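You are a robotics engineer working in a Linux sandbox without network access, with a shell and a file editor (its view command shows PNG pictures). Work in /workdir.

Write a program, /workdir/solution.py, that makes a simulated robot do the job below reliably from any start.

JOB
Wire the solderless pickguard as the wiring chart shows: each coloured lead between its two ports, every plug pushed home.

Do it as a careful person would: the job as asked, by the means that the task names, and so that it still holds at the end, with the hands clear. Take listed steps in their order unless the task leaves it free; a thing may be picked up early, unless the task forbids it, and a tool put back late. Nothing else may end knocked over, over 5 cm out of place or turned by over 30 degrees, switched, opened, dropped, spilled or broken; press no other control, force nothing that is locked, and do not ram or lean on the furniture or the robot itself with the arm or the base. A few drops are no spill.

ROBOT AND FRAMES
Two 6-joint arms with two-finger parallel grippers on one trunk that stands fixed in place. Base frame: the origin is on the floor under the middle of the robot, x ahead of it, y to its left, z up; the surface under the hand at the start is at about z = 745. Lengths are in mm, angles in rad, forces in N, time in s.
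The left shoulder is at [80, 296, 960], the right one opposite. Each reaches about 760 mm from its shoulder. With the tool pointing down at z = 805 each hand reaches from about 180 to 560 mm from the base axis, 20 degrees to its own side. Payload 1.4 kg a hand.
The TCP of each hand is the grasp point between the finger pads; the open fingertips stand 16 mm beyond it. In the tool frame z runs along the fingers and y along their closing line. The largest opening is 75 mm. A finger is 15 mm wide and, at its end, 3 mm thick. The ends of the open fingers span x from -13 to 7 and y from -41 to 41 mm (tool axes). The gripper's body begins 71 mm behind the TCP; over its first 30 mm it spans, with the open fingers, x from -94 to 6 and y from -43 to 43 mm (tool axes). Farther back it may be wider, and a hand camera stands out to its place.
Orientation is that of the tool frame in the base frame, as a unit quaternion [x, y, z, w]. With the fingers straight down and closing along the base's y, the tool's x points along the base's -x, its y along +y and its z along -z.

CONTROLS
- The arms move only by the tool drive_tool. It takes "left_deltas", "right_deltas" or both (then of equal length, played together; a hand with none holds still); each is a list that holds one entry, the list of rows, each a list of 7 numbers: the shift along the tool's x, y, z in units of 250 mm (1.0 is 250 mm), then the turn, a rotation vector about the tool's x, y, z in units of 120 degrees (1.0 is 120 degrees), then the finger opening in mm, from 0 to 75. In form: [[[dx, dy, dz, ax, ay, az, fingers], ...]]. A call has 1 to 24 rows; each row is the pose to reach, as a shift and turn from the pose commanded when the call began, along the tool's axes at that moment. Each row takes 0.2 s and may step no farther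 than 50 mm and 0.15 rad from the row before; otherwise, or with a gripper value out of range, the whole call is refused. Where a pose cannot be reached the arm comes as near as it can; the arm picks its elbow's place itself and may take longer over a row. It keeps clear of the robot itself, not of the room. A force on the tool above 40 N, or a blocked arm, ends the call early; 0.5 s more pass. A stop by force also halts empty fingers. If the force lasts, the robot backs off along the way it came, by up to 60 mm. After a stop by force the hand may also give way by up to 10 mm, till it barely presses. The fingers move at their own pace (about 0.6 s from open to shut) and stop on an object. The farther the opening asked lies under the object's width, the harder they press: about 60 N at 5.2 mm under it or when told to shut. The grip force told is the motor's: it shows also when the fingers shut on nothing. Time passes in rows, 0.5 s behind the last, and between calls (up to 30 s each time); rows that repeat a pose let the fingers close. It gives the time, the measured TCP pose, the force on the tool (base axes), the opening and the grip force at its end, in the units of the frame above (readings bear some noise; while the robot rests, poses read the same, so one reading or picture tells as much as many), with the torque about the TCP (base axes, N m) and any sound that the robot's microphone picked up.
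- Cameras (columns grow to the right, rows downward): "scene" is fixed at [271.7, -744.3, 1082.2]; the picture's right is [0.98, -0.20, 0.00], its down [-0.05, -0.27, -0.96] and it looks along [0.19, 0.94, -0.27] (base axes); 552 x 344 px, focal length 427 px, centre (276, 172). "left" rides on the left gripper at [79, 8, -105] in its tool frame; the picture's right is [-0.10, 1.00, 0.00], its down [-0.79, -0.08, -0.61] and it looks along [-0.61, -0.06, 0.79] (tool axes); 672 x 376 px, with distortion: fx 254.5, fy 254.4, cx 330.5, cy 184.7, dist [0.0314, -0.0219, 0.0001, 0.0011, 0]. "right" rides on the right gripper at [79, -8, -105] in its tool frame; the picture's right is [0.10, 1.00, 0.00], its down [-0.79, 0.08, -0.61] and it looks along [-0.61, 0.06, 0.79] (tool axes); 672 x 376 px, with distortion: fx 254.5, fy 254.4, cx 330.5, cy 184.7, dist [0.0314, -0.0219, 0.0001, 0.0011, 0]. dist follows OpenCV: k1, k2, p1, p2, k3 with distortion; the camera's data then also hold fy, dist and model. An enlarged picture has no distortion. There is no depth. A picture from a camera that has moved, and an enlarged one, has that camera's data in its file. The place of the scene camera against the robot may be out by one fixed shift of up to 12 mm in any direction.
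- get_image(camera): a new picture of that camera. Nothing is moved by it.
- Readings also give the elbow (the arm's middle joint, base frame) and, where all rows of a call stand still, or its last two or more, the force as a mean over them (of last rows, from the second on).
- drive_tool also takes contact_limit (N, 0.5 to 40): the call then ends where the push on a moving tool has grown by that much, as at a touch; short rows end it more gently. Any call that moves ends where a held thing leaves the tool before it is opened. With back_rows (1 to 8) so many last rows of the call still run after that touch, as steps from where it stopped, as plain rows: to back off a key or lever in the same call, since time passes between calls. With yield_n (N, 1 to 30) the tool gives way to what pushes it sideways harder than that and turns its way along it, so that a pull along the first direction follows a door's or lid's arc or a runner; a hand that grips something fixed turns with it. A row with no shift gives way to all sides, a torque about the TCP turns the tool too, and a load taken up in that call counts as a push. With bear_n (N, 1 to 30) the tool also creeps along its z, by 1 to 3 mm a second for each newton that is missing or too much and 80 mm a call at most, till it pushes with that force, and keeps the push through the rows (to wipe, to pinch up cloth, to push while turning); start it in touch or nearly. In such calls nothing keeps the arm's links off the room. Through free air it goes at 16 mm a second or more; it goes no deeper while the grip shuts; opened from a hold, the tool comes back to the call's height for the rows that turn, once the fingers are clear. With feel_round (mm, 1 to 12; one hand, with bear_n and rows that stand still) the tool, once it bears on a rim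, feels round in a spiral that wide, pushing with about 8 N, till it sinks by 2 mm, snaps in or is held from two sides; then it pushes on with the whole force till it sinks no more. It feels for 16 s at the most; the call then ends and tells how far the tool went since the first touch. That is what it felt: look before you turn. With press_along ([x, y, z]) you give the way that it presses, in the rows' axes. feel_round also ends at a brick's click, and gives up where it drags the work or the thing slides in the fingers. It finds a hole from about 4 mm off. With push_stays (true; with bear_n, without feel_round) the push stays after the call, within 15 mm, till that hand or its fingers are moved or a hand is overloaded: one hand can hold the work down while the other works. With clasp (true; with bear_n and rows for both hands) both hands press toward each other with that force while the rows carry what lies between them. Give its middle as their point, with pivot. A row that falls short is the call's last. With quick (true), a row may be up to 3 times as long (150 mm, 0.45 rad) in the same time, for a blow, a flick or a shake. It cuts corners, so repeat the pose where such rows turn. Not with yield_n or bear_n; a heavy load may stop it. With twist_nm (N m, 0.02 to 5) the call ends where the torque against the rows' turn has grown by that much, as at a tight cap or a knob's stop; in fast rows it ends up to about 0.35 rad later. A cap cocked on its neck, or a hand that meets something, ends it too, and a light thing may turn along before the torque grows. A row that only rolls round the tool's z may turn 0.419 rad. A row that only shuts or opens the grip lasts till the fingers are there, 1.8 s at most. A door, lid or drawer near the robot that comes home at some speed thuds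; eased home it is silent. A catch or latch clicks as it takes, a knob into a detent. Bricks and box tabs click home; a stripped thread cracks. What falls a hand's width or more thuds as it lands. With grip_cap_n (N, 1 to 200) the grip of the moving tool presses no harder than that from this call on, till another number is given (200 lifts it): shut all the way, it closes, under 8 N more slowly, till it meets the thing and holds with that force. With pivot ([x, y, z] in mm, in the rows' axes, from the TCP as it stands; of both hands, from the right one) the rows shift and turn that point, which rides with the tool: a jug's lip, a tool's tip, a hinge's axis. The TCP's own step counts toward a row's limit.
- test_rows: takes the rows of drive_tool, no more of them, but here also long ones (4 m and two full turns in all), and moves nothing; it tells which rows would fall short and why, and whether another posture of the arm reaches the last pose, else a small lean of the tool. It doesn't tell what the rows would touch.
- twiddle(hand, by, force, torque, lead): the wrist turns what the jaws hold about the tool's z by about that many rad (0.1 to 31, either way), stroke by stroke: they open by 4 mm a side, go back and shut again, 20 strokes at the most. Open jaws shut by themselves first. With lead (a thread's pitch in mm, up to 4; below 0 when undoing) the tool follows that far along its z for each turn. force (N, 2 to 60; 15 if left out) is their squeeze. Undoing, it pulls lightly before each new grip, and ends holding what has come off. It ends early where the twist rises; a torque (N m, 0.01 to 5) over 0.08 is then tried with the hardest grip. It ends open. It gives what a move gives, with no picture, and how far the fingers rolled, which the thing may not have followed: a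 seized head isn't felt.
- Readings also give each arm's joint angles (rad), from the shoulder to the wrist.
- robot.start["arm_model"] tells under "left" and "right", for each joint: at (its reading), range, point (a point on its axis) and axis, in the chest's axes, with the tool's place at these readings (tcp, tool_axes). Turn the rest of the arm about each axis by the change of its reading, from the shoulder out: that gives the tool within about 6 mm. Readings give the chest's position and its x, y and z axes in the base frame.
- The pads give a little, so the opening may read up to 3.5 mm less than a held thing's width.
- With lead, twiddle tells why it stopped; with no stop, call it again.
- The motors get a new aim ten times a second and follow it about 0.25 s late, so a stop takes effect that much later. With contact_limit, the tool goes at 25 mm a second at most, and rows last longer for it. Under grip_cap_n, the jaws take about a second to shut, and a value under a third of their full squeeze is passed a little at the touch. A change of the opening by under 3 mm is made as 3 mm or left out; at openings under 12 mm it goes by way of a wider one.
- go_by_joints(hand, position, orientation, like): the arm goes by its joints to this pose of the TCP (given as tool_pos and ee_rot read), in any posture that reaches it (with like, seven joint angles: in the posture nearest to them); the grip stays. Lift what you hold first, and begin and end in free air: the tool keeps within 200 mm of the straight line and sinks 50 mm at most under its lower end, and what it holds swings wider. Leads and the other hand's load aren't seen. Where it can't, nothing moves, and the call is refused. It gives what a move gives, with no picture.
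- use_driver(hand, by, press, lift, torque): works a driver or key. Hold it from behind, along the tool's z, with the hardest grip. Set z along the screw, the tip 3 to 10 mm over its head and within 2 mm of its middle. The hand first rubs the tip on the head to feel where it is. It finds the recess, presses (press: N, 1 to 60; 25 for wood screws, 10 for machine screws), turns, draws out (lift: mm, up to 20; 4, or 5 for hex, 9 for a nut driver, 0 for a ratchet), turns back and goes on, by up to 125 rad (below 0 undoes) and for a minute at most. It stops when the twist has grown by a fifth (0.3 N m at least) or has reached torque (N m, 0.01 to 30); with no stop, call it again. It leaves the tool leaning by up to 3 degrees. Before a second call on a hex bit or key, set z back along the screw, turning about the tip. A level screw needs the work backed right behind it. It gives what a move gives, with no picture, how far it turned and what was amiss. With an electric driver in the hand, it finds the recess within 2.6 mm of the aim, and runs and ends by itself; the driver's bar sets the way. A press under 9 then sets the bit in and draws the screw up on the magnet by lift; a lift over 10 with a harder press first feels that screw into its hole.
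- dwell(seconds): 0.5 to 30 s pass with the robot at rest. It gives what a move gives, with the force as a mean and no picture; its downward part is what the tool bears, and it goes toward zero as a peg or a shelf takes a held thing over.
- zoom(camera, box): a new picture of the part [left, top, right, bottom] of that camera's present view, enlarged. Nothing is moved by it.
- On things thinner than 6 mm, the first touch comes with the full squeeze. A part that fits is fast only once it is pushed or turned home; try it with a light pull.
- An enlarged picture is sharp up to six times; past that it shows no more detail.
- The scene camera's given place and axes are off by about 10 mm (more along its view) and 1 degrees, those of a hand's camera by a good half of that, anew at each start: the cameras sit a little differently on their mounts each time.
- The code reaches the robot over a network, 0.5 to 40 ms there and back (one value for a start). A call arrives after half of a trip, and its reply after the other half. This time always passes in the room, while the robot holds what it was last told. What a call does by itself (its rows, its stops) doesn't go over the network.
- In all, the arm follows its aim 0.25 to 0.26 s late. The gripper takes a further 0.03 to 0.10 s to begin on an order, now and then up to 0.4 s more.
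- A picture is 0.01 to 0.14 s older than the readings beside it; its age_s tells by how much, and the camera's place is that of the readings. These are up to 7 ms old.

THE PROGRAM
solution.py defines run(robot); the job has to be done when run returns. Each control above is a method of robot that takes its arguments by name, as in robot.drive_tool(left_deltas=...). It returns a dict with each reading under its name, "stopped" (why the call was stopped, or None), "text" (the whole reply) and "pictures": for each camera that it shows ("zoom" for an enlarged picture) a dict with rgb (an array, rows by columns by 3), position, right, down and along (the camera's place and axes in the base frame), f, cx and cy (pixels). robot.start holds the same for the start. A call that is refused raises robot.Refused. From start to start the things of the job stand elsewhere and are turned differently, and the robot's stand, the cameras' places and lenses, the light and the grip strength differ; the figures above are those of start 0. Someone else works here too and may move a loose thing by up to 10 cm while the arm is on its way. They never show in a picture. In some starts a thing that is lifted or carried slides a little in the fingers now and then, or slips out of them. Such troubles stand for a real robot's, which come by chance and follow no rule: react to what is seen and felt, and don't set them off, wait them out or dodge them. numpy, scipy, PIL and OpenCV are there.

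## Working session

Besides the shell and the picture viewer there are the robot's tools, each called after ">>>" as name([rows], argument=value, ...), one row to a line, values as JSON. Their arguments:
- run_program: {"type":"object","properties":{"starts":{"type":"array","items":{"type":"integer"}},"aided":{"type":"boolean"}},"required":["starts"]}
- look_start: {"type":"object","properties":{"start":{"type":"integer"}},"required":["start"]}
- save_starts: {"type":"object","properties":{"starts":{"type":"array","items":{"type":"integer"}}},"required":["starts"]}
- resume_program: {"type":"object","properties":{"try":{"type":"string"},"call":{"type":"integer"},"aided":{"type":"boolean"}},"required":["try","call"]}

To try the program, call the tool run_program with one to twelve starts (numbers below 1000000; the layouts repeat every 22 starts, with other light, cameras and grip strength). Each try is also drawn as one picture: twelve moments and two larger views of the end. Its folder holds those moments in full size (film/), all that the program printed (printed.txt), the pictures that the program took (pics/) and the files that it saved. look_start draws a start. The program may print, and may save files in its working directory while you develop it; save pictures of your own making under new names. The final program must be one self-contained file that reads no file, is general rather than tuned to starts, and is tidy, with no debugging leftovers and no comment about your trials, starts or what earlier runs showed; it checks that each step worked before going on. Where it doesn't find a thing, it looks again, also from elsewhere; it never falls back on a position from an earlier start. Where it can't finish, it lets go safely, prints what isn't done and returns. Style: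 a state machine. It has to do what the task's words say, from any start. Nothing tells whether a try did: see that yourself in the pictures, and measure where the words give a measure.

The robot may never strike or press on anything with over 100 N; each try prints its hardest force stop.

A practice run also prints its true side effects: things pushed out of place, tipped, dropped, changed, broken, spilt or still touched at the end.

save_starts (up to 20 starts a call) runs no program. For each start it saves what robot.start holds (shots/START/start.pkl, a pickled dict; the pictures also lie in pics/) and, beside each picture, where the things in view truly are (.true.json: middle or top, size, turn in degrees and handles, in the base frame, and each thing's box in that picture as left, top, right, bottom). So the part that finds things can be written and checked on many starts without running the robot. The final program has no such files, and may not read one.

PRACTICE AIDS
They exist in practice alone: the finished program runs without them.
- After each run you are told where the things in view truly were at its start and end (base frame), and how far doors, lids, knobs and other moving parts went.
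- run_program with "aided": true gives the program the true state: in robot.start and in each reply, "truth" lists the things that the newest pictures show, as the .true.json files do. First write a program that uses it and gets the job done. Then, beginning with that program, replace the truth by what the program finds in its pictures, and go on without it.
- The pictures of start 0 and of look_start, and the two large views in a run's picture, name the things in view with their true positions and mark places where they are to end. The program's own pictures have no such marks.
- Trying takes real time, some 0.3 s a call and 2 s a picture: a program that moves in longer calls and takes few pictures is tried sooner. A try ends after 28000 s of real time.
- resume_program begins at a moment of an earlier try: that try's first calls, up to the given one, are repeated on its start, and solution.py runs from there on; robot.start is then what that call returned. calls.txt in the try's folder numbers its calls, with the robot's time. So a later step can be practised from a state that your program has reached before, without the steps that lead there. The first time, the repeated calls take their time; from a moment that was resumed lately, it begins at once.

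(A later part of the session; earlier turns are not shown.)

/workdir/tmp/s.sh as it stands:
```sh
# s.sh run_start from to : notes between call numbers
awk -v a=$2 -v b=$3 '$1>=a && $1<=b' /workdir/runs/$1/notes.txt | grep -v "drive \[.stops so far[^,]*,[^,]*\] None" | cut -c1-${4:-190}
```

>>> run_program(starts=[2,9,10,11,12,16,18,20,21,6,14,17])

```text
start 2: the program ran to its end; ended at 756 s after 589 calls; force stops 0; side effects: none; picture: runs/030_start2/film.png
truly, at the start (base frame, mm): white lead middle [420.0, 326.0, 759.0]; white plug middle [340.0, 326.0, 758.0], turned 0.0 degrees; white plug middle [500.0, 326.0, 758.0], turned 180.0 degrees; yellow lead middle [420.0, 250.0, 759.0]; yellow plug middle [340.0, 250.0, 758.0], turned 0.0 degrees; yellow plug middle [500.0, 250.0, 758.0], turned 180.0 degrees; red lead middle [420.0, 364.0, 759.0]; red plug middle [340.0, 364.0, 758.0], turned 0.0 degrees; red plug middle [500.0, 364.0, 758.0], turned 180.0 degrees; blue lead middle [420.0, 288.0, 759.0]; blue plug middle [340.0, 288.0, 758.0], turned 0.0 degrees; blue plug middle [500.0, 288.0, 758.0], turned 180.0 degrees; green lead middle [420.0, -236.0, 759.0]; green plug middle [340.0, -236.0, 758.0], turned 0.0 degrees; green plug middle [500.0, -236.0, 758.0], turned 180.0 degrees; orange lead middle [420.0, -160.0, 759.0]
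truly, at the end (base frame, mm): white lead middle [429.0, 120.0, 798.0]; white plug middle [383.0, 144.0, 801.0], turned 0.0 degrees; white plug middle [440.0, 135.0, 801.0], turned 1.0 degrees; yellow lead middle [440.0, 116.0, 803.0]; yellow plug middle [383.0, 116.0, 801.0], turned 0.0 degrees; yellow plug middle [440.0, 77.0, 801.0], turned 1.0 degrees; red lead middle [445.0, 64.0, 807.0]; red plug middle [383.0, 88.0, 801.0], turned 0.0 degrees; red plug middle [440.0, 19.0, 801.0], turned 0.0 degrees; blue lead middle [420.0, 24.0, 798.0]; blue plug middle [383.0, 60.0, 801.0], turned 0.0 degrees; blue plug middle [400.0, 21.0, 801.0], turned 1.0 degrees; green lead middle [393.0, -27.0, 791.0]; green plug middle [363.0, -36.0, 801.0], turned 1.0 degrees; green plug middle [367.0, 7.0, 801.0], turned 1.0 degrees; orange lead middle [372.0, -86.0, 794.0]
All leads are wired and pushed home.

start 9: the program ran to its end; ended at 802 s after 622 calls; force stops 0; side effects: none; picture: runs/030_start9/film.png
truly, at the start (base frame, mm): white lead middle [470.0, 276.0, 759.0]; white plug middle [390.0, 276.0, 758.0], turned 0.0 degrees; white plug middle [550.0, 276.0, 758.0], turned 180.0 degrees; yellow lead middle [470.0, 200.0, 759.0]; yellow plug middle [390.0, 200.0, 758.0], turned 0.0 degrees; yellow plug middle [550.0, 200.0, 758.0], turned 180.0 degrees; red lead middle [470.0, 314.0, 759.0]; red plug middle [390.0, 314.0, 758.0], turned 0.0 degrees; red plug middle [550.0, 314.0, 758.0], turned 180.0 degrees; blue lead middle [470.0, 238.0, 759.0]; blue plug middle [390.0, 238.0, 758.0], turned 0.0 degrees; blue plug middle [550.0, 238.0, 758.0], turned 180.0 degrees; green lead middle [470.0, -286.0, 759.0]; green plug middle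 [390.0, -286.0, 758.0], turned 0.0 degrees; green plug middle [550.0, -286.0, 758.0], turned 180.0 degrees; orange lead middle [470.0, -210.0, 759.0]
truly, at the end (base frame, mm): white lead middle [489.0, 101.0, 792.0]; white plug middle [490.0, 85.0, 801.0], turned 0.0 degrees; white plug middle [433.0, 94.0, 801.0], turned 1.0 degrees; yellow lead middle [495.0, 61.0, 810.0]; yellow plug middle [433.0, 66.0, 801.0], turned 0.0 degrees; yellow plug middle [490.0, 27.0, 801.0], turned 1.0 degrees; red lead middle [495.0, 14.0, 807.0]; red plug middle [433.0, 38.0, 801.0], turned 0.0 degrees; red plug middle [490.0, -31.0, 801.0], turned 1.0 degrees; blue lead middle [470.0, -26.0, 798.0]; blue plug middle [433.0, 10.0, 801.0], turned 0.0 degrees; blue plug middle [450.0, -29.0, 801.0], turned 1.0 degrees; green lead middle [443.0, -77.0, 791.0]; green plug middle [413.0, -86.0, 801.0], turned 1.0 degrees; green plug middle [417.0, -43.0, 801.0], turned 0.0 degrees; orange lead middle [422.0, -136.0, 794.0]
All leads are wired and pushed home.

start 10: the program ran to its end; ended at 890 s after 719 calls; force stops 0; side effects: none; picture: runs/030_start10/film.png
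truly, at the start (base frame, mm): white lead middle [470.0, 326.0, 759.0]; white plug middle [390.0, 326.0, 758.0], turned 0.0 degrees; white plug middle [550.0, 326.0, 758.0], turned 180.0 degrees; yellow lead middle [470.0, 250.0, 759.0]; yellow plug middle [390.0, 250.0, 758.0], turned 0.0 degrees; yellow plug middle [550.0, 250.0, 758.0], turned 180.0 degrees; red lead middle [470.0, 364.0, 759.0]; red plug middle [390.0, 364.0, 758.0], turned 0.0 degrees; red plug middle [550.0, 364.0, 758.0], turned 180.0 degrees; blue lead middle [470.0, 288.0, 759.0]; blue plug middle [390.0, 288.0, 758.0], turned 0.0 degrees; blue plug middle [550.0, 288.0, 758.0], turned 180.0 degrees; green lead middle [470.0, -236.0, 759.0]; green plug middle [390.0, -236.0, 758.0], turned 0.0 degrees; green plug middle [550.0, -236.0, 758.0], turned 180.0 degrees; orange lead middle [470.0, -160.0, 759.0]
truly, at the end (base frame, mm): white lead middle [480.0, 122.0, 794.0]; white plug middle [433.0, 144.0, 801.0], turned 0.0 degrees; white plug middle [490.0, 135.0, 801.0], turned 1.0 degrees; yellow lead middle [491.0, 88.0, 797.0]; yellow plug middle [433.0, 116.0, 801.0], turned 0.0 degrees; yellow plug middle [490.0, 77.0, 801.0], turned 0.0 degrees; red lead middle [495.0, 64.0, 807.0]; red plug middle [433.0, 88.0, 801.0], turned 0.0 degrees; red plug middle [490.0, 19.0, 801.0], turned 1.0 degrees; blue lead middle [470.0, 24.0, 798.0]; blue plug middle [433.0, 60.0, 801.0], turned 0.0 degrees; blue plug middle [450.0, 21.0, 801.0], turned 1.0 degrees; green lead middle [443.0, -27.0, 791.0]; green plug middle [413.0, -36.0, 801.0], turned 1.0 degrees; green plug middle [417.0, 7.0, 801.0], turned 0.0 degrees; orange lead middle [422.0, -86.0, 794.0]
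All leads are wired and pushed home.

start 11: the program ran to its end; ended at 824 s after 638 calls; force stops 0; side effects: none; picture: runs/030_start11/film.png
truly, at the start (base frame, mm): white lead middle [470.0, 276.0, 759.0]; white plug middle [390.0, 276.0, 758.0], turned 0.0 degrees; white plug middle [550.0, 276.0, 758.0], turned 180.0 degrees; yellow lead middle [470.0, 200.0, 759.0]; yellow plug middle [390.0, 200.0, 758.0], turned 0.0 degrees; yellow plug middle [550.0, 200.0, 758.0], turned 180.0 degrees; red lead middle [470.0, 314.0, 759.0]; red plug middle [390.0, 314.0, 758.0], turned 0.0 degrees; red plug middle [550.0, 314.0, 758.0], turned 180.0 degrees; blue lead middle [470.0, 238.0, 759.0]; blue plug middle [390.0, 238.0, 758.0], turned 0.0 degrees; blue plug middle [550.0, 238.0, 758.0], turned 180.0 degrees; green lead middle [470.0, -286.0, 759.0]; green plug middle [390.0, -286.0, 758.0], turned 0.0 degrees; green plug middle [550.0, -286.0, 758.0], turned 180.0 degrees; orange lead middle [470.0, -210.0, 759.0]
truly, at the end (base frame, mm): white lead middle [488.0, 101.0, 791.0]; white plug middle [490.0, 85.0, 801.0], turned 0.0 degrees; white plug middle [433.0, 94.0, 801.0], turned 1.0 degrees; yellow lead middle [496.0, 60.0, 802.0]; yellow plug middle [433.0, 66.0, 801.0], turned 0.0 degrees; yellow plug middle [490.0, 27.0, 801.0], turned 0.0 degrees; red lead middle [495.0, 14.0, 807.0]; red plug middle [433.0, 38.0, 801.0], turned 1.0 degrees; red plug middle [490.0, -31.0, 801.0], turned 1.0 degrees; blue lead middle [470.0, -26.0, 798.0]; blue plug middle [433.0, 10.0, 801.0], turned 1.0 degrees; blue plug middle [450.0, -29.0, 801.0], turned 1.0 degrees; green lead middle [443.0, -77.0, 791.0]; green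 plug middle [413.0, -86.0, 801.0], turned 1.0 degrees; green plug middle [417.0, -43.0, 801.0], turned 0.0 degrees; orange lead middle [422.0, -136.0, 794.0]
All leads are wired and pushed home.

start 12: the program ran to its end; ended at 844 s after 634 calls; force stops 0; side effects: none; picture: runs/030_start12/film.png
truly, at the start (base frame, mm): white lead middle [470.0, 326.0, 759.0]; white plug middle [390.0, 326.0, 758.0], turned 0.0 degrees; white plug middle [550.0, 326.0, 758.0], turned 180.0 degrees; yellow lead middle [470.0, 250.0, 759.0]; yellow plug middle [390.0, 250.0, 758.0], turned 0.0 degrees; yellow plug middle [550.0, 250.0, 758.0], turned 180.0 degrees; red lead middle [470.0, 364.0, 759.0]; red plug middle [390.0, 364.0, 758.0], turned 0.0 degrees; red plug middle [550.0, 364.0, 758.0], turned 180.0 degrees; blue lead middle [470.0, 288.0, 759.0]; blue plug middle [390.0, 288.0, 758.0], turned 0.0 degrees; blue plug middle [550.0, 288.0, 758.0], turned 180.0 degrees; green lead middle [470.0, -236.0, 759.0]; green plug middle [390.0, -236.0, 758.0], turned 0.0 degrees; green plug middle [550.0, -236.0, 758.0], turned 180.0 degrees; orange lead middle [470.0, -160.0, 759.0]
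truly, at the end (base frame, mm): white lead middle [480.0, 123.0, 792.0]; white plug middle [433.0, 144.0, 801.0], turned 0.0 degrees; white plug middle [490.0, 135.0, 801.0], turned 1.0 degrees; yellow lead middle [491.0, 87.0, 799.0]; yellow plug middle [433.0, 116.0, 801.0], turned 0.0 degrees; yellow plug middle [490.0, 77.0, 801.0], turned 0.0 degrees; red lead middle [495.0, 64.0, 807.0]; red plug middle [433.0, 88.0, 801.0], turned 1.0 degrees; red plug middle [490.0, 19.0, 801.0], turned 1.0 degrees; blue lead middle [471.0, 24.0, 798.0]; blue plug middle [433.0, 60.0, 801.0], turned 0.0 degrees; blue plug middle [450.0, 21.0, 801.0], turned 1.0 degrees; green lead middle [444.0, -27.0, 791.0]; green plug middle [413.0, -36.0, 801.0], turned 1.0 degrees; green plug middle [417.0, 7.0, 801.0], turned 0.0 degrees; orange lead middle [422.0, -86.0, 794.0]
All leads are wired and pushed home.

start 16: the program ran to its end; ended at 782 s after 597 calls; force stops 0; side effects: none; picture: runs/030_start16/film.png
truly, at the start (base frame, mm): white lead middle [370.0, 326.0, 759.0]; white plug middle [290.0, 326.0, 758.0], turned 0.0 degrees; white plug middle [450.0, 326.0, 758.0], turned 180.0 degrees; yellow lead middle [370.0, 250.0, 759.0]; yellow plug middle [290.0, 250.0, 758.0], turned 0.0 degrees; yellow plug middle [450.0, 250.0, 758.0], turned 180.0 degrees; red lead middle [370.0, 364.0, 759.0]; red plug middle [290.0, 364.0, 758.0], turned 0.0 degrees; red plug middle [450.0, 364.0, 758.0], turned 180.0 degrees; blue lead middle [370.0, 288.0, 759.0]; blue plug middle [290.0, 288.0, 758.0], turned 0.0 degrees; blue plug middle [450.0, 288.0, 758.0], turned 180.0 degrees; green lead middle [370.0, -236.0, 759.0]; green plug middle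 [290.0, -236.0, 758.0], turned 0.0 degrees; green plug middle [450.0, -236.0, 758.0], turned 180.0 degrees; orange lead middle [370.0, -160.0, 759.0]
truly, at the end (base frame, mm): white lead middle [390.0, 156.0, 795.0]; white plug middle [333.0, 144.0, 801.0], turned 0.0 degrees; white plug middle [390.0, 135.0, 801.0], turned 1.0 degrees; yellow lead middle [396.0, 111.0, 809.0]; yellow plug middle [333.0, 116.0, 801.0], turned 0.0 degrees; yellow plug middle [390.0, 77.0, 801.0], turned 1.0 degrees; red lead middle [395.0, 64.0, 807.0]; red plug middle [333.0, 88.0, 801.0], turned 0.0 degrees; red plug middle [390.0, 19.0, 801.0], turned 0.0 degrees; blue lead middle [370.0, 24.0, 798.0]; blue plug middle [333.0, 60.0, 801.0], turned 0.0 degrees; blue plug middle [350.0, 21.0, 801.0], turned 1.0 degrees; green lead middle [343.0, -27.0, 791.0]; green plug middle [313.0, -36.0, 801.0], turned 1.0 degrees; green plug middle [317.0, 7.0, 801.0], turned 1.0 degrees; orange lead middle [322.0, -86.0, 793.0]
All leads are wired and pushed home.

start 18: the program ran to its end; ended at 718 s after 549 calls; force stops 1, the hardest at 40 N; side effects: none; picture: runs/030_start18/film.png
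truly, at the start (base frame, mm): white lead middle [370.0, 326.0, 759.0]; white plug middle [290.0, 326.0, 758.0], turned 0.0 degrees; white plug middle [450.0, 326.0, 758.0], turned 180.0 degrees; yellow lead middle [370.0, 250.0, 759.0]; yellow plug middle [290.0, 250.0, 758.0], turned 0.0 degrees; yellow plug middle [450.0, 250.0, 758.0], turned 180.0 degrees; red lead middle [370.0, 364.0, 759.0]; red plug middle [290.0, 364.0, 758.0], turned 0.0 degrees; red plug middle [450.0, 364.0, 758.0], turned 180.0 degrees; blue lead middle [370.0, 288.0, 759.0]; blue plug middle [290.0, 288.0, 758.0], turned 0.0 degrees; blue plug middle [450.0, 288.0, 758.0], turned 180.0 degrees; green lead middle [370.0, -236.0, 759.0]; green plug middle [290.0, -236.0, 758.0], turned 0.0 degrees; green plug middle [450.0, -236.0, 758.0], turned 180.0 degrees; orange lead middle [370.0, -160.0, 759.0]
truly, at the end (base frame, mm): white lead middle [390.0, 150.0, 793.0]; white plug middle [390.0, 135.0, 801.0], turned 0.0 degrees; white plug middle [333.0, 144.0, 801.0], turned 1.0 degrees; yellow lead middle [395.0, 111.0, 810.0]; yellow plug middle [333.0, 116.0, 801.0], turned 1.0 degrees; yellow plug middle [390.0, 77.0, 801.0], turned 0.0 degrees; red lead middle [395.0, 64.0, 807.0]; red plug middle [333.0, 88.0, 801.0], turned 0.0 degrees; red plug middle [390.0, 19.0, 801.0], turned 0.0 degrees; blue lead middle [370.0, 24.0, 798.0]; blue plug middle [333.0, 60.0, 801.0], turned 0.0 degrees; blue plug middle [350.0, 21.0, 801.0], turned 1.0 degrees; green lead middle [343.0, -27.0, 791.0]; green plug middle [313.0, -36.0, 801.0], turned 1.0 degrees; green plug middle [317.0, 7.0, 801.0], turned 1.0 degrees; orange lead middle [321.0, -86.0, 794.0]
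SEAT: stopped in row 15 (left hand): the force on the tool passed its limit at 40 N (the readings are from after the stop); the commanded pose is now the measured one
All leads are wired and pushed home.

start 20: the program ran to its end; ended at 687 s after 529 calls; force stops 0; side effects: none; picture: runs/030_start20/film.png
truly, at the start (base frame, mm): white lead middle [370.0, 326.0, 759.0]; white plug middle [290.0, 326.0, 758.0], turned 0.0 degrees; white plug middle [450.0, 326.0, 758.0], turned 180.0 degrees; yellow lead middle [370.0, 250.0, 759.0]; yellow plug middle [290.0, 250.0, 758.0], turned 0.0 degrees; yellow plug middle [450.0, 250.0, 758.0], turned 180.0 degrees; red lead middle [370.0, 364.0, 759.0]; red plug middle [290.0, 364.0, 758.0], turned 0.0 degrees; red plug middle [450.0, 364.0, 758.0], turned 180.0 degrees; blue lead middle [370.0, 288.0, 759.0]; blue plug middle [290.0, 288.0, 758.0], turned 0.0 degrees; blue plug middle [450.0, 288.0, 758.0], turned 180.0 degrees; green lead middle [370.0, -236.0, 759.0]; green plug middle [290.0, -236.0, 758.0], turned 0.0 degrees; green plug middle [450.0, -236.0, 758.0], turned 180.0 degrees; orange lead middle [370.0, -160.0, 759.0]
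truly, at the end (base frame, mm): white lead middle [390.0, 156.0, 796.0]; white plug middle [333.0, 144.0, 801.0], turned 0.0 degrees; white plug middle [390.0, 135.0, 801.0], turned 1.0 degrees; yellow lead middle [395.0, 110.0, 801.0]; yellow plug middle [333.0, 116.0, 801.0], turned 0.0 degrees; yellow plug middle [390.0, 77.0, 801.0], turned 0.0 degrees; red lead middle [395.0, 64.0, 806.0]; red plug middle [333.0, 88.0, 801.0], turned 0.0 degrees; red plug middle [390.0, 19.0, 801.0], turned 1.0 degrees; blue lead middle [371.0, 24.0, 798.0]; blue plug middle [333.0, 60.0, 801.0], turned 0.0 degrees; blue plug middle [350.0, 21.0, 801.0], turned 1.0 degrees; green lead middle [343.0, -27.0, 791.0]; green plug middle [313.0, -36.0, 801.0], turned 0.0 degrees; green plug middle [317.0, 7.0, 801.0], turned 0.0 degrees; orange lead middle [322.0, -85.0, 794.0]
All leads are wired and pushed home.

start 21: the program ran to its end; ended at 976 s after 789 calls; force stops 0; side effects: none; picture: runs/030_start21/film.png
truly, at the start (base frame, mm): white lead middle [420.0, 176.0, 759.0]; white plug middle [340.0, 176.0, 758.0], turned 0.0 degrees; white plug middle [500.0, 176.0, 758.0], turned 180.0 degrees; yellow lead middle [420.0, 100.0, 759.0]; yellow plug middle [340.0, 100.0, 758.0], turned 0.0 degrees; yellow plug middle [500.0, 100.0, 758.0], turned 180.0 degrees; red lead middle [420.0, 214.0, 759.0]; red plug middle [340.0, 214.0, 758.0], turned 0.0 degrees; red plug middle [500.0, 214.0, 758.0], turned 180.0 degrees; blue lead middle [420.0, 138.0, 759.0]; blue plug middle [340.0, 138.0, 758.0], turned 0.0 degrees; blue plug middle [500.0, 138.0, 758.0], turned 180.0 degrees; green lead middle [420.0, -386.0, 759.0]; green plug middle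 [340.0, -386.0, 758.0], turned 0.0 degrees; green plug middle [500.0, -386.0, 758.0], turned 180.0 degrees; orange lead middle [420.0, -310.0, 759.0]
truly, at the end (base frame, mm): white lead middle [440.0, 6.0, 796.0]; white plug middle [383.0, -6.0, 801.0], turned 0.0 degrees; white plug middle [440.0, -15.0, 801.0], turned 0.0 degrees; yellow lead middle [445.0, -40.0, 801.0]; yellow plug middle [383.0, -34.0, 801.0], turned 1.0 degrees; yellow plug middle [440.0, -73.0, 801.0], turned 0.0 degrees; red lead middle [445.0, -86.0, 807.0]; red plug middle [383.0, -62.0, 801.0], turned 0.0 degrees; red plug middle [440.0, -131.0, 801.0], turned 0.0 degrees; blue lead middle [421.0, -126.0, 798.0]; blue plug middle [383.0, -90.0, 801.0], turned 0.0 degrees; blue plug middle [400.0, -129.0, 801.0], turned 1.0 degrees; green lead middle [393.0, -177.0, 791.0]; green plug middle [363.0, -186.0, 801.0], turned 1.0 degrees; green plug middle [367.0, -143.0, 801.0], turned 0.0 degrees; orange lead middle [376.0, -214.0, 798.0]
the orange plug is not in TREBLE OUT
CHOOSE: the ports of the orange lead are out of reach
CHOOSE: the ports of the orange lead are out of reach
CHOOSE: the ports of the orange lead are out of reach
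CHOOSE: the ports of the orange lead are out of reach

start 6: the program ran to its end; ended at 418 s after 275 calls; force stops 0; side effects: lm red lead a is still touched; picture: runs/030_start6/film.png
truly, at the start (base frame, mm): white lead middle [420.0, 326.0, 759.0]; white plug middle [340.0, 326.0, 758.0], turned 0.0 degrees; white plug middle [500.0, 326.0, 758.0], turned 180.0 degrees; yellow lead middle [420.0, 250.0, 759.0]; yellow plug middle [340.0, 250.0, 758.0], turned 0.0 degrees; yellow plug middle [500.0, 250.0, 758.0], turned 180.0 degrees; red lead middle [420.0, 377.0, 760.0]; red plug middle [350.0, 395.0, 745.0], turned -165.0 degrees; red plug middle [500.0, 364.0, 759.0], turned 180.0 degrees; blue lead middle [420.0, 288.0, 759.0]; blue plug middle [340.0, 288.0, 758.0], turned 0.0 degrees; blue plug middle [500.0, 288.0, 758.0], turned 180.0 degrees; green lead middle [420.0, -236.0, 759.0]; green plug middle [340.0, -236.0, 758.0], turned 0.0 degrees; green plug middle [500.0, -236.0, 758.0], turned 180.0 degrees; orange lead middle [420.0, -160.0, 759.0]
truly, at the end (base frame, mm): white lead middle [429.0, 120.0, 798.0]; white plug middle [383.0, 144.0, 801.0], turned 0.0 degrees; white plug middle [440.0, 135.0, 801.0], turned 0.0 degrees; yellow lead middle [440.0, 116.0, 803.0]; yellow plug middle [383.0, 116.0, 801.0], turned 0.0 degrees; yellow plug middle [440.0, 77.0, 801.0], turned 1.0 degrees; red lead middle [484.0, -142.0, 1222.0]; red plug middle [468.0, -138.0, 1275.0], turned -58.0 degrees; red plug middle [488.0, -140.0, 1160.0], turned 123.0 degrees; blue lead middle [420.0, 288.0, 759.0]; blue plug middle [340.0, 288.0, 758.0], turned 0.0 degrees; blue plug middle [500.0, 288.0, 758.0], turned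 180.0 degrees; green lead middle [420.0, -236.0, 759.0]; green plug middle [340.0, -236.0, 758.0], turned 0.0 degrees; green plug middle [500.0, -236.0, 758.0], turned 180.0 degrees; orange lead middle [420.0, -160.0, 759.0]
CATCH: the white plug is lost from sight
the red plug is not in rack -80 +319
CATCH: the red plug hangs out of reach
CATCH: the red plug hangs out of reach
CATCH: the red plug hangs out of reach
CATCH: the red plug hangs out of reach
CATCH: the red plug hangs out of reach
CATCH: the red plug hangs out of reach

start 14: the program ran to its end; ended at 1030 s after 875 calls; force stops 0; side effects: none; picture: runs/030_start14/film.png
truly, at the start (base frame, mm): white lead middle [470.0, 226.0, 759.0]; white plug middle [390.0, 226.0, 758.0], turned 0.0 degrees; white plug middle [550.0, 226.0, 758.0], turned 180.0 degrees; yellow lead middle [470.0, 150.0, 759.0]; yellow plug middle [390.0, 150.0, 758.0], turned 0.0 degrees; yellow plug middle [550.0, 150.0, 758.0], turned 180.0 degrees; red lead middle [470.0, 264.0, 759.0]; red plug middle [390.0, 264.0, 758.0], turned 0.0 degrees; red plug middle [550.0, 264.0, 758.0], turned 180.0 degrees; blue lead middle [470.0, 188.0, 759.0]; blue plug middle [390.0, 188.0, 758.0], turned 0.0 degrees; blue plug middle [550.0, 188.0, 758.0], turned 180.0 degrees; green lead middle [470.0, -336.0, 759.0]; green plug middle [390.0, -336.0, 758.0], turned 0.0 degrees; green plug middle [550.0, -336.0, 758.0], turned 180.0 degrees; orange lead middle [470.0, -260.0, 759.0]
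truly, at the end (base frame, mm): white lead middle [490.0, 56.0, 795.0]; white plug middle [433.0, 44.0, 801.0], turned 1.0 degrees; white plug middle [490.0, 35.0, 801.0], turned 1.0 degrees; yellow lead middle [496.0, 10.0, 803.0]; yellow plug middle [433.0, 16.0, 801.0], turned 0.0 degrees; yellow plug middle [490.0, -23.0, 801.0], turned 0.0 degrees; red lead middle [495.0, -36.0, 807.0]; red plug middle [433.0, -12.0, 801.0], turned 0.0 degrees; red plug middle [490.0, -81.0, 801.0], turned 0.0 degrees; blue lead middle [470.0, -76.0, 799.0]; blue plug middle [433.0, -40.0, 801.0], turned 0.0 degrees; blue plug middle [450.0, -79.0, 801.0], turned 1.0 degrees; green lead middle [444.0, -127.0, 791.0]; green plug middle [413.0, -136.0, 801.0], turned 1.0 degrees; green plug middle [417.0, -93.0, 801.0], turned 0.0 degrees; orange lead middle [426.0, -163.0, 798.0]
Not done: the orange plug in TREBLE OUT may not be home.

start 17: the program ran to its end; ended at 427 s after 335 calls; force stops 0; side effects: lm white lead a is still touched; picture: runs/030_start17/film.png
truly, at the start (base frame, mm): white lead middle [370.0, 276.0, 759.0]; white plug middle [290.0, 276.0, 758.0], turned 0.0 degrees; white plug middle [450.0, 276.0, 758.0], turned 180.0 degrees; yellow lead middle [370.0, 200.0, 759.0]; yellow plug middle [290.0, 200.0, 758.0], turned 0.0 degrees; yellow plug middle [450.0, 200.0, 758.0], turned 180.0 degrees; red lead middle [370.0, 314.0, 759.0]; red plug middle [290.0, 314.0, 758.0], turned 0.0 degrees; red plug middle [450.0, 314.0, 758.0], turned 180.0 degrees; blue lead middle [370.0, 238.0, 759.0]; blue plug middle [290.0, 238.0, 758.0], turned 0.0 degrees; blue plug middle [450.0, 238.0, 758.0], turned 180.0 degrees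; green lead middle [370.0, -286.0, 759.0]; green plug middle [290.0, -286.0, 758.0], turned 0.0 degrees; green plug middle [450.0, -286.0, 758.0], turned 180.0 degrees; orange lead middle [370.0, -210.0, 759.0]
truly, at the end (base frame, mm): white lead middle [460.0, 126.0, 1218.0]; white plug middle [464.0, 152.0, 1272.0], turned -120.0 degrees; white plug middle [465.0, 122.0, 1139.0], turned 157.0 degrees; yellow lead middle [370.0, 200.0, 759.0]; yellow plug middle [290.0, 200.0, 758.0], turned 0.0 degrees; yellow plug middle [450.0, 200.0, 758.0], turned 180.0 degrees; red lead middle [370.0, 314.0, 759.0]; red plug middle [290.0, 314.0, 758.0], turned 0.0 degrees; red plug middle [450.0, 314.0, 758.0], turned 180.0 degrees; blue lead middle [370.0, 238.0, 759.0]; blue plug middle [290.0, 238.0, 758.0], turned 0.0 degrees; blue plug middle [450.0, 238.0, 758.0], turned 180.0 degrees; green lead middle [343.0, -77.0, 791.0]; green plug middle [313.0, -86.0, 801.0], turned 1.0 degrees; green plug middle [317.0, -43.0, 801.0], turned 0.0 degrees; orange lead middle [322.0, -135.0, 793.0]
LOWER: the left camera does not recognise the board
LOWER: the left camera does not recognise the board
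SEAT: the left hand cannot reach where it is to go
CATCH: the white plug hangs out of reach
CATCH: the right hand cannot reach where it is to go
RECOVER: the right hand cannot reach where it is to go
RECOVER: the right hand cannot reach where it is to go
```

```bash
cd /workdir; grep -n "=====\|TROUBLE" runs/030_start21/notes.txt | tail -40; tail -3 runs/030_start*/notes.txt | grep END
```

```text
361:489 t651.2 ===== CHOOSE white ['SELECTOR N', 'NECK'] real 1156 cpu 53
362:489 t651.2 ===== TAKE yellow ['SELECTOR M', 'MIDDLE'] real 1156 cpu 53
369:500 t659.8 ===== LIFT yellow ['SELECTOR M', 'MIDDLE'] real 1169 cpu 54
370:502 t665.6 ===== CATCH yellow ['SELECTOR M', 'MIDDLE'] real 1177 cpu 54
376:514 t688.3 ===== LOWER yellow ['SELECTOR M', 'MIDDLE'] real 1216 cpu 59
380:519 t693.2 ===== SEAT yellow ['SELECTOR M', 'MIDDLE'] real 1228 cpu 60
392:534 t712.0 ===== SEAT yellow ['SELECTOR M', 'MIDDLE'] real 1257 cpu 60
405:551 t735.3 ===== CHOOSE yellow ['SELECTOR M', 'MIDDLE'] real 1297 cpu 61
406:551 t735.3 ===== TAKE red ['SELECTOR B', 'BRIDGE'] real 1297 cpu 61
413:562 t744.7 ===== LIFT red ['SELECTOR B', 'BRIDGE'] real 1312 cpu 62
414:564 t750.5 ===== CATCH red ['SELECTOR B', 'BRIDGE'] real 1324 cpu 62
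421:578 t776.1 ===== LOWER red ['SELECTOR B', 'BRIDGE'] real 1364 cpu 67
425:583 t781.1 ===== SEAT red ['SELECTOR B', 'BRIDGE'] real 1375 cpu 68
437:597 t799.1 ===== SEAT red ['SELECTOR B', 'BRIDGE'] real 1401 cpu 69
450:614 t821.8 ===== CHOOSE red ['SELECTOR B', 'BRIDGE'] real 1434 cpu 69
451:614 t821.8 ===== TAKE blue ['SELECTOR OUT', 'VOLUME IN'] real 1434 cpu 69
458:625 t830.9 ===== LIFT blue ['SELECTOR OUT', 'VOLUME IN'] real 1445 cpu 70
459:627 t836.7 ===== CATCH blue ['SELECTOR OUT', 'VOLUME IN'] real 1451 cpu 70
464:637 t856.2 ===== LOWER blue ['SELECTOR OUT', 'VOLUME IN'] real 1477 cpu 74
468:642 t861.6 ===== SEAT blue ['SELECTOR OUT', 'VOLUME IN'] real 1488 cpu 75
480:657 t880.4 ===== SEAT blue ['SELECTOR OUT', 'VOLUME IN'] real 1514 cpu 75
493:673 t903.4 ===== CHOOSE blue ['SELECTOR OUT', 'VOLUME IN'] real 1546 cpu 76
494:673 t903.4 ===== CHECK None ['SELECTOR OUT', 'VOLUME IN'] real 1546 cpu 76
521:707 t916.4 ===== CHOOSE None ['SELECTOR OUT', 'VOLUME IN'] real 1574 cpu 80
522:707 t916.4 ===== PRESS orange ['SELECTOR OUT', 'VOLUME IN'] real 1574 cpu 80
528:721 t931.3 ===== CHOOSE orange ['SELECTOR OUT', 'VOLUME IN'] real 1589 cpu 80
529:721 t931.3 ===== PRESS green ['SELECTOR OUT', 'VOLUME IN'] real 1589 cpu 80
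535:734 t944.2 ===== CHOOSE green ['SELECTOR OUT', 'VOLUME IN'] real 1601 cpu 81
536:734 t944.2 ===== CHECK None ['SELECTOR OUT', 'VOLUME IN'] real 1601 cpu 81
565:771 t958.1 ===== CHOOSE None ['SELECTOR OUT', 'VOLUME IN'] real 1633 cpu 85
566:771 t958.1 !!!!! TROUBLE the ports of the orange lead are out of reach
568:772 t958.1 ===== RECOVER orange ['SELECTOR OUT', 'VOLUME IN'] real 1634 cpu 85
569:778 t966.5 ===== CHOOSE orange ['SELECTOR OUT', 'VOLUME IN'] real 1638 cpu 85
570:778 t966.5 !!!!! TROUBLE the ports of the orange lead are out of reach
572:779 t966.5 ===== RECOVER orange ['SELECTOR OUT', 'VOLUME IN'] real 1639 cpu 85
573:783 t971.1 ===== CHOOSE orange ['SELECTOR OUT', 'VOLUME IN'] real 1642 cpu 85
574:783 t971.1 !!!!! TROUBLE the ports of the orange lead are out of reach
576:784 t971.1 ===== RECOVER orange ['SELECTOR OUT', 'VOLUME IN'] real 1642 cpu 85
577:788 t975.7 ===== CHOOSE orange ['SELECTOR OUT', 'VOLUME IN'] real 1645 cpu 85
578:788 t975.7 !!!!! TROUBLE the ports of the orange lead are out of reachtail: option used in invalid context -- 3
```

```bash
cd /workdir; grep -n "=====\|TROUBLE" runs/030_start14/notes.txt | tail -40;  grep -n "=====\|TROUBLE" runs/030_start17/notes.txt | tail -32
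```

```text
323:442 t587.9 ===== CATCH white ['SELECTOR N', 'NECK'] real 1053 cpu 46
328:452 t607.6 ===== LOWER white ['SELECTOR N', 'NECK'] real 1088 cpu 50
332:457 t612.2 ===== SEAT white ['SELECTOR N', 'NECK'] real 1101 cpu 51
346:475 t633.1 ===== SEAT white ['SELECTOR N', 'NECK'] real 1135 cpu 51
359:492 t657.7 ===== CHOOSE white ['SELECTOR N', 'NECK'] real 1174 cpu 52
360:492 t657.7 ===== TAKE yellow ['SELECTOR M', 'MIDDLE'] real 1174 cpu 52
367:503 t666.4 ===== LIFT yellow ['SELECTOR M', 'MIDDLE'] real 1188 cpu 53
368:505 t672.1 ===== CATCH yellow ['SELECTOR M', 'MIDDLE'] real 1196 cpu 53
374:517 t694.7 ===== LOWER yellow ['SELECTOR M', 'MIDDLE'] real 1233 cpu 58
378:522 t699.7 ===== SEAT yellow ['SELECTOR M', 'MIDDLE'] real 1247 cpu 59
392:540 t720.8 ===== SEAT yellow ['SELECTOR M', 'MIDDLE'] real 1282 cpu 60
405:557 t744.7 ===== CHOOSE yellow ['SELECTOR M', 'MIDDLE'] real 1325 cpu 61
406:557 t744.7 ===== TAKE red ['SELECTOR B', 'BRIDGE'] real 1325 cpu 61
415:572 t758.5 ===== LIFT red ['SELECTOR B', 'BRIDGE'] real 1349 cpu 62
416:574 t764.2 ===== CATCH red ['SELECTOR B', 'BRIDGE'] real 1357 cpu 62
421:584 t783.6 ===== LOWER red ['SELECTOR B', 'BRIDGE'] real 1391 cpu 66
425:589 t788.4 ===== SEAT red ['SELECTOR B', 'BRIDGE'] real 1402 cpu 66
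437:604 t807.7 ===== SEAT red ['SELECTOR B', 'BRIDGE'] real 1432 cpu 67
452:623 t830.7 ===== CHOOSE red ['SELECTOR B', 'BRIDGE'] real 1465 cpu 68
453:623 t830.7 ===== TAKE blue ['SELECTOR OUT', 'VOLUME IN'] real 1465 cpu 68
460:634 t839.6 ===== LIFT blue ['SELECTOR OUT', 'VOLUME IN'] real 1477 cpu 69
461:636 t845.4 ===== CATCH blue ['SELECTOR OUT', 'VOLUME IN'] real 1484 cpu 69
467:648 t867.6 ===== LOWER blue ['SELECTOR OUT', 'VOLUME IN'] real 1513 cpu 74
471:653 t872.6 ===== SEAT blue ['SELECTOR OUT', 'VOLUME IN'] real 1524 cpu 74
483:669 t892.8 ===== SEAT blue ['SELECTOR OUT', 'VOLUME IN'] real 1555 cpu 75
496:685 t915.4 ===== CHOOSE blue ['SELECTOR OUT', 'VOLUME IN'] real 1586 cpu 76
497:685 t915.4 ===== CHECK None ['SELECTOR OUT', 'VOLUME IN'] real 1586 cpu 76
527:724 t931.9 ===== CHOOSE None ['SELECTOR OUT', 'VOLUME IN'] real 1620 cpu 80
528:724 t931.9 ===== PRESS orange ['SELECTOR OUT', 'VOLUME IN'] real 1620 cpu 80
534:738 t946.9 ===== CHOOSE orange ['SELECTOR OUT', 'VOLUME IN'] real 1634 cpu 80
535:738 t946.9 ===== CHECK None ['SELECTOR OUT', 'VOLUME IN'] real 1634 cpu 80
562:772 t961.1 ===== CHOOSE None ['SELECTOR OUT', 'VOLUME IN'] real 1667 cpu 84
563:772 t961.1 ===== PRESS orange ['SELECTOR OUT', 'VOLUME IN'] real 1667 cpu 84
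568:784 t974.1 ===== CHOOSE orange ['SELECTOR OUT', 'VOLUME IN'] real 1682 cpu 84
569:784 t974.1 ===== CHECK None ['SELECTOR OUT', 'VOLUME IN'] real 1682 cpu 84
596:818 t988.5 ===== CHOOSE None ['SELECTOR OUT', 'VOLUME IN'] real 1718 cpu 88
597:818 t988.5 ===== PRESS red ['SELECTOR OUT', 'VOLUME IN'] real 1718 cpu 88
605:837 t1009.8 ===== CHOOSE red ['SELECTOR OUT', 'VOLUME IN'] real 1749 cpu 89
606:837 t1009.8 ===== CHECK None ['SELECTOR OUT', 'VOLUME IN'] real 1749 cpu 89
633:871 t1024.0 ===== FINISH None ['SELECTOR OUT', 'VOLUME IN'] real 1784 cpu 93
91:114 t125.8 ===== LIFT orange ['TREBLE OUT', 'BASS'] real 232 cpu 18
92:116 t131.5 ===== CATCH orange ['TREBLE OUT', 'BASS'] real 241 cpu 18
98:128 t153.3 ===== LOWER orange ['TREBLE OUT', 'BASS'] real 275 cpu 23
102:133 t158.3 ===== SEAT orange ['TREBLE OUT', 'BASS'] real 287 cpu 24
114:148 t176.4 ===== SEAT orange ['TREBLE OUT', 'BASS'] real 316 cpu 24
127:163 t198.8 ===== CHOOSE orange ['TREBLE OUT', 'BASS'] real 353 cpu 25
128:163 t198.8 ===== TAKE purple ['VOLUME OUT', 'JACK SIG'] real 353 cpu 25
136:176 t209.6 ===== LIFT purple ['VOLUME OUT', 'JACK SIG'] real 374 cpu 26
137:178 t215.3 ===== CATCH purple ['VOLUME OUT', 'JACK SIG'] real 383 cpu 26
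143:190 t237.0 ===== LOWER purple ['VOLUME OUT', 'JACK SIG'] real 425 cpu 31
147:195 t241.7 ===== SEAT purple ['VOLUME OUT', 'JACK SIG'] real 440 cpu 31
159:210 t259.6 ===== SEAT purple ['VOLUME OUT', 'JACK SIG'] real 475 cpu 32
172:226 t282.5 ===== CHOOSE purple ['VOLUME OUT', 'JACK SIG'] real 519 cpu 33
173:226 t282.5 ===== TAKE green ['VOLUME TONE', 'TREBLE IN'] real 519 cpu 33
180:237 t291.3 ===== LIFT green ['VOLUME TONE', 'TREBLE IN'] real 536 cpu 34
181:239 t296.9 ===== CATCH green ['VOLUME TONE', 'TREBLE IN'] real 545 cpu 34
187:251 t319.0 ===== LOWER green ['VOLUME TONE', 'TREBLE IN'] real 586 cpu 39
191:256 t324.1 ===== SEAT green ['VOLUME TONE', 'TREBLE IN'] real 600 cpu 39
203:270 t341.3 ===== SEAT green ['VOLUME TONE', 'TREBLE IN'] real 637 cpu 40
216:285 t362.3 ===== CHOOSE green ['VOLUME TONE', 'TREBLE IN'] real 677 cpu 41
217:285 t362.3 ===== TAKE white ['SELECTOR N', 'NECK'] real 677 cpu 41
224:297 t372.9 ===== LIFT white ['SELECTOR N', 'NECK'] real 695 cpu 42
225:299 t378.7 ===== CATCH white ['SELECTOR N', 'NECK'] real 705 cpu 42
227:302 t386.7 !!!!! TROUBLE the white plug hangs out of reach
229:303 t386.7 ===== RECOVER white ['SELECTOR N', 'NECK'] real 728 cpu 47
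230:308 t400.8 ===== LIFT white ['SELECTOR N', 'NECK'] real 737 cpu 47
231:308 t400.8 ===== CATCH white ['SELECTOR N', 'NECK'] real 737 cpu 47
238:316 t413.3 !!!!! TROUBLE the right hand cannot reach where it is to go
240:317 t413.3 ===== RECOVER white ['SELECTOR N', 'NECK'] real 757 cpu 50
246:325 t420.2 !!!!! TROUBLE the right hand cannot reach where it is to go
248:326 t420.2 ===== RECOVER white ['SELECTOR N', 'NECK'] real 766 cpu 50
254:334 t427.1 !!!!! TROUBLE the right hand cannot reach where it is to go
```

```bash
cd /workdir/tmp; ./s.sh 030_start21 673 775 170
```

```text
673 t903.4 ===== CHOOSE blue ['SELECTOR OUT', 'VOLUME IN'] real 1546 cpu 76
673 t903.4 ===== CHECK None ['SELECTOR OUT', 'VOLUME IN'] real 1546 cpu 76
675 t905.0 r   fix [-75.52  40.47 166.91] jump [-0.14 -0.44 -0.64] 0.3 deg share 0.77 1656 [280] w 74.6
677 t905.9 r   fix [-74.48  41.3  169.19] jump [0.16 0.3  0.08] 0.2 deg share 0.76 1695 [281] w 74.6
678 t905.9 r     standing ('yellow', 1, 'SELECTOR M') [-37.01  70.9   56.7 ] up [-0.08  0.54] yaw 1 share 0.75 179 [282]
679 t905.9 r     standing ('yellow', 1, 'MIDDLE') [19.98 32.15 55.75] up [ 0.21 -0.21] yaw 1 share 0.74 179 [283]
680 t905.9 r     standing ('blue', 1, 'SELECTOR OUT') [-37.01  14.94  56.74] up [-0.2  -0.08] yaw -0 share 0.84 179 [284]
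681 t905.9 r     standing ('blue', 1, 'VOLUME IN') [-20.04 -23.73  56.88] up [-0.17  0.03] yaw 1 share 0.79 179 [285]
682 t905.9 r     standing ('white', 1, 'SELECTOR N') [-37.03  99.04  56.36] up [0.39 1.17] yaw -0 share 0.67 179 [286]
683 t905.9 r     standing ('white', 1, 'NECK') [19.9  89.88 56.96] up [ 0.11 -0.12] yaw 2 share 0.75 179 [287]
684 t905.9 r     standing ('red', 1, 'SELECTOR B') [-37.01  43.    56.69] up [-0.18  0.1 ] yaw 1 share 0.72 179 [288]
685 t905.9 r     standing ('red', 1, 'BRIDGE') [ 20.   -25.92  55.54] up [-0.   -0.24] yaw -0 share 0.65 80 [289]
687 t908.9 r   fix [-75.49 -91.58 169.66] jump [ 0.19 -1.08  0.09] 0.3 deg share 0.82 1734 [290] w 74.6
689 t909.8 r   fix [-75.77 -90.84 170.11] jump [-0.09 -0.34 -0.24] 0.1 deg share 0.82 1746 [291] w 74.6
690 t909.8 r     standing ('orange', 1, 'BASS') [-101.03 -123.     56.94] up [-0.22  0.1 ] yaw 1 share 0.68 179 [292]
691 t909.8 r     standing ('orange', 1, 'TREBLE OUT') [ -56.83 -109.96   59.28] up [ 0.02 -5.56] yaw -1 share 0.74 179 [293]
692 t909.8 r     standing ('black', 1, 'BATTERY') [  64.06 -120.33   56.73] up [0.03 0.38] yaw 1 share 0.51 179 [294]
693 t909.8 r     standing ('black', 1, 'JACK 9V') [  21.94 -133.99   57.17] up [-0.08 -0.17] yaw 1 share 0.79 179 [295]
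694 t909.8 r     standing ('green', 1, 'TREBLE IN') [-57.03 -80.97  56.84] up [-0.06 -0.07] yaw 1 share 0.75 179 [296]
695 t909.8 r     standing ('green', 1, 'VOLUME TONE') [-53.   -37.38  57.35] up [-0.08  1.57] yaw 0 share 0.25 179 [297]
696 t909.8 r     standing ('purple', 1, 'JACK SIG') [  21.99 -106.33   57.05] up [-0.21  0.26] yaw -0 share 0.79 179 [298]
697 t909.8 r     standing ('purple', 1, 'VOLUME OUT') [-20.   -52.13  56.98] up [-0.12 -0.13] yaw 0 share 0.65 179 [299]
699 t912.2 r   fix [ -58.01 -107.58  142.  ] jump [-0.24  1.28  0.56] 0.2 deg share 0.81 1462 [300] w 23.6
702 t913.4 r   fix [ -59.57 -109.63   97.82] jump [-0.02 -0.16 -0.2 ] 0.1 deg share 0.75 1614 [301, 302] w 23.6
702 t913.4 r     standing ('orange', 1, 'TREBLE OUT') [ -56.88 -109.82   59.56] up [-0.06 -5.82] yaw -1 share 0.58 179 [302]
704 t915.3 r   fix [-54.03 -36.93 140.47] jump [-0.4   0.55  0.06] 0.1 deg share 0.82 1514 [303] w 23.6
707 t916.4 r   fix [-54.04 -38.69  98.47] jump [-0.05 -0.53 -0.08] 0.2 deg share 0.75 1566 [304, 305] w 23.6
707 t916.4 r     standing ('green', 1, 'VOLUME TONE') [-53.01 -38.08  57.68] up [-0.43 -0.06] yaw 0 share 0.80 162 [305]
707 t916.4 ===== CHOOSE None ['SELECTOR OUT', 'VOLUME IN'] real 1574 cpu 80
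707 t916.4 ===== PRESS orange ['SELECTOR OUT', 'VOLUME IN'] real 1574 cpu 80
709 t918.4 r   fix [ -59.72 -109.99  138.28] jump [ 0.2  -1.12 -0.15] 0.2 deg share 0.81 1499 [306] w 23.6
712 t919.5 r   fix [ -58.99 -108.86   97.97] jump [-0.09  0.85  0.36] 0.3 deg share 0.76 1625 [307, 308] w 23.6
712 t919.5 r     standing ('orange', 1, 'TREBLE OUT') [ -56.88 -110.1    58.81] up [ 0.04 -3.65] yaw -2 share 0.40 162 [308]
714 t921.9 r   fix [ -57.94 -109.73   80.15] jump [ 0.14  0.22 -0.17] 0.1 deg share 0.78 1345 [309] w 23.6
718 t926.9 r      push depth=19.0 force=26.6 snapped=True
721 t931.3 ===== CHOOSE orange ['SELECTOR OUT', 'VOLUME IN'] real 1589 cpu 80
721 t931.3 ===== PRESS green ['SELECTOR OUT', 'VOLUME IN'] real 1589 cpu 80
723 t932.9 r   fix [-54.24 -37.33 139.63] jump [-0.07  0.26 -0.09] 0.2 deg share 0.81 1502 [310] w 23.8
726 t934.1 r   fix [-54.91 -38.77  97.49] jump [-0.27  0.43  0.14] 0.2 deg share 0.75 1566 [311, 312] w 23.8
726 t934.1 r     standing ('green', 1, 'VOLUME TONE') [-53.01 -38.06  56.6 ] up [-0.34  0.46] yaw 1 share 0.73 162 [312]
728 t936.6 r   fix [-54.03 -38.21  78.44] jump [ 0.23 -0.27 -0.08] 0.2 deg share 0.75 1297 [313] w 23.8
731 t940.4 r      push depth=15.0 force=19.0 snapped=True
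734 t944.2 ===== CHOOSE green ['SELECTOR OUT', 'VOLUME IN'] real 1601 cpu 81
734 t944.2 ===== CHECK None ['SELECTOR OUT', 'VOLUME IN'] real 1601 cpu 81
736 t945.8 r   fix [-74.44  40.72 168.66] jump [-0.03 -0.3  -0.15] 0.2 deg share 0.78 1666 [314] w 74.7
738 t946.7 r   fix [-73.9   39.84 169.22] jump [ 0.94 -0.81 -0.26] 0.2 deg share 0.78 1687 [315] w 74.7
739 t946.7 r     standing ('yellow', 1, 'SELECTOR M') [-37.04  70.84  57.05] up [-0.01  0.31] yaw 1 share 0.75 179 [316]
740 t946.7 r     standing ('yellow', 1, 'MIDDLE') [19.95 32.2  55.88] up [ 0.24 -0.31] yaw 1 share 0.79 179 [317]
741 t946.7 r     standing ('blue', 1, 'SELECTOR OUT') [-37.01  14.96  57.07] up [-0.17 -0.1 ] yaw -0 share 0.82 179 [318]
742 t946.7 r     standing ('blue', 1, 'VOLUME IN') [-20.03 -23.71  57.13] up [-0.16  0.05] yaw 1 share 0.82 179 [319]
743 t946.7 r     standing ('white', 1, 'SELECTOR N') [-37.02  99.04  56.37] up [0.44 0.85] yaw -0 share 0.66 179 [320]
744 t946.7 r     standing ('white', 1, 'NECK') [19.88 89.86 57.19] up [ 0.13 -0.11] yaw 2 share 0.72 179 [321]
745 t946.7 r     standing ('red', 1, 'SELECTOR B') [-37.01  42.97  57.18] up [-0.17  0.02] yaw 1 share 0.74 179 [322]
746 t946.7 r     standing ('red', 1, 'BRIDGE') [ 19.8  -25.89  56.07] up [ 0.07 -0.81] yaw 2 share 0.64 95 [323]
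748 t949.6 r   fix [-75.51 -91.73 168.45] jump [ 0.07 -0.85 -0.07] 0.2 deg share 0.83 1712 [324] w 74.7
750 t950.6 r   fix [-75.38 -90.83 168.83] jump [ 0.14 -0.19  0.21] 0.1 deg share 0.83 1729 [325] w 74.7
751 t950.6 r     standing ('orange', 1, 'BASS') [-101.03 -123.     56.95] up [-0.19  0.12] yaw 1 share 0.65 179 [326]
752 t950.6 r     standing ('orange', 1, 'TREBLE OUT') [ -56.92 -109.92   59.66] up [ 0.23 -3.77] yaw -1 share 0.78 179 [327]
753 t950.6 r     standing ('black', 1, 'BATTERY') [  63.81 -120.64   56.95] up [0.01 0.93] yaw -3 share 0.62 179 [328]
754 t950.6 r     standing ('black', 1, 'JACK 9V') [  21.95 -134.01   57.17] up [-0.06 -0.15] yaw 1 share 0.78 179 [329]
755 t950.6 r     standing ('green', 1, 'TREBLE IN') [-57.03 -80.97  56.81] up [-0.   -0.05] yaw 1 share 0.75 179 [330]
756 t950.6 r     standing ('green', 1, 'VOLUME TONE') [-52.99 -38.12  58.39] up [ 0.04 -0.6 ] yaw -0 share 0.40 179 [331]
757 t950.6 r     standing ('purple', 1, 'JACK SIG') [  22.   -106.34   57.13] up [-0.24  0.46] yaw -0 share 0.83 179 [332]
758 t950.6 r     standing ('purple', 1, 'VOLUME OUT') [-20.01 -52.18  57.02] up [-0.15 -0.07] yaw 0 share 0.69 179 [333]
760 t953.1 r   fix [ -59.15 -106.33  141.84] jump [-0.33  1.41  0.14] 0.3 deg share 0.82 1477 [334] w 23.8
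763 t954.2 r   fix [ -59.71 -109.31   98.47] jump [ 0.21 -0.34 -0.06] 0.1 deg share 0.76 1626 [335, 336] w 23.8
763 t954.2 r     standing ('orange', 1, 'TREBLE OUT') [ -57.1  -110.37   58.8 ] up [-0.1  -3.07] yaw -5 share 0.35 162 [336]
766 t955.3 r   fix [ -64.46 -110.43  110.54] jump [-0.15 -1.29 -0.41] 0.3 deg share 0.78 1671 [337, 338] w 23.8
766 t955.3 r     standing ('orange', 1, 'TREBLE OUT') [ -57.1  -110.35   58.72] up [-0.09 -2.83] yaw -5 share 0.34 179 [338]
768 t957.0 r   fix [-55.42 -37.33 140.26] jump [-0.21  0.12  0.1 ] 0.1 deg share 0.82 1520 [339] w 23.8
771 t958.1 r   fix [-56.3  -39.08  98.03] jump [-0.44  0.15 -0.22] 0.1 deg share 0.74 1574 [340, 341] w 23.8
771 t958.1 r     standing ('green', 1, 'VOLUME TONE') [-53.04 -37.96  56.79] up [-0.44 -0.18] yaw 1 share 0.73 162 [341]
771 t958.1 ===== CHOOSE None ['SELECTOR OUT', 'VOLUME IN'] real 1633 cpu 85
771 t958.1 !!!!! TROUBLE the ports of the orange lead are out of reach
772 t958.1 SCENE 342
772 t958.1 ===== RECOVER orange ['SELECTOR OUT', 'VOLUME IN'] real 1634 cpu 85
```

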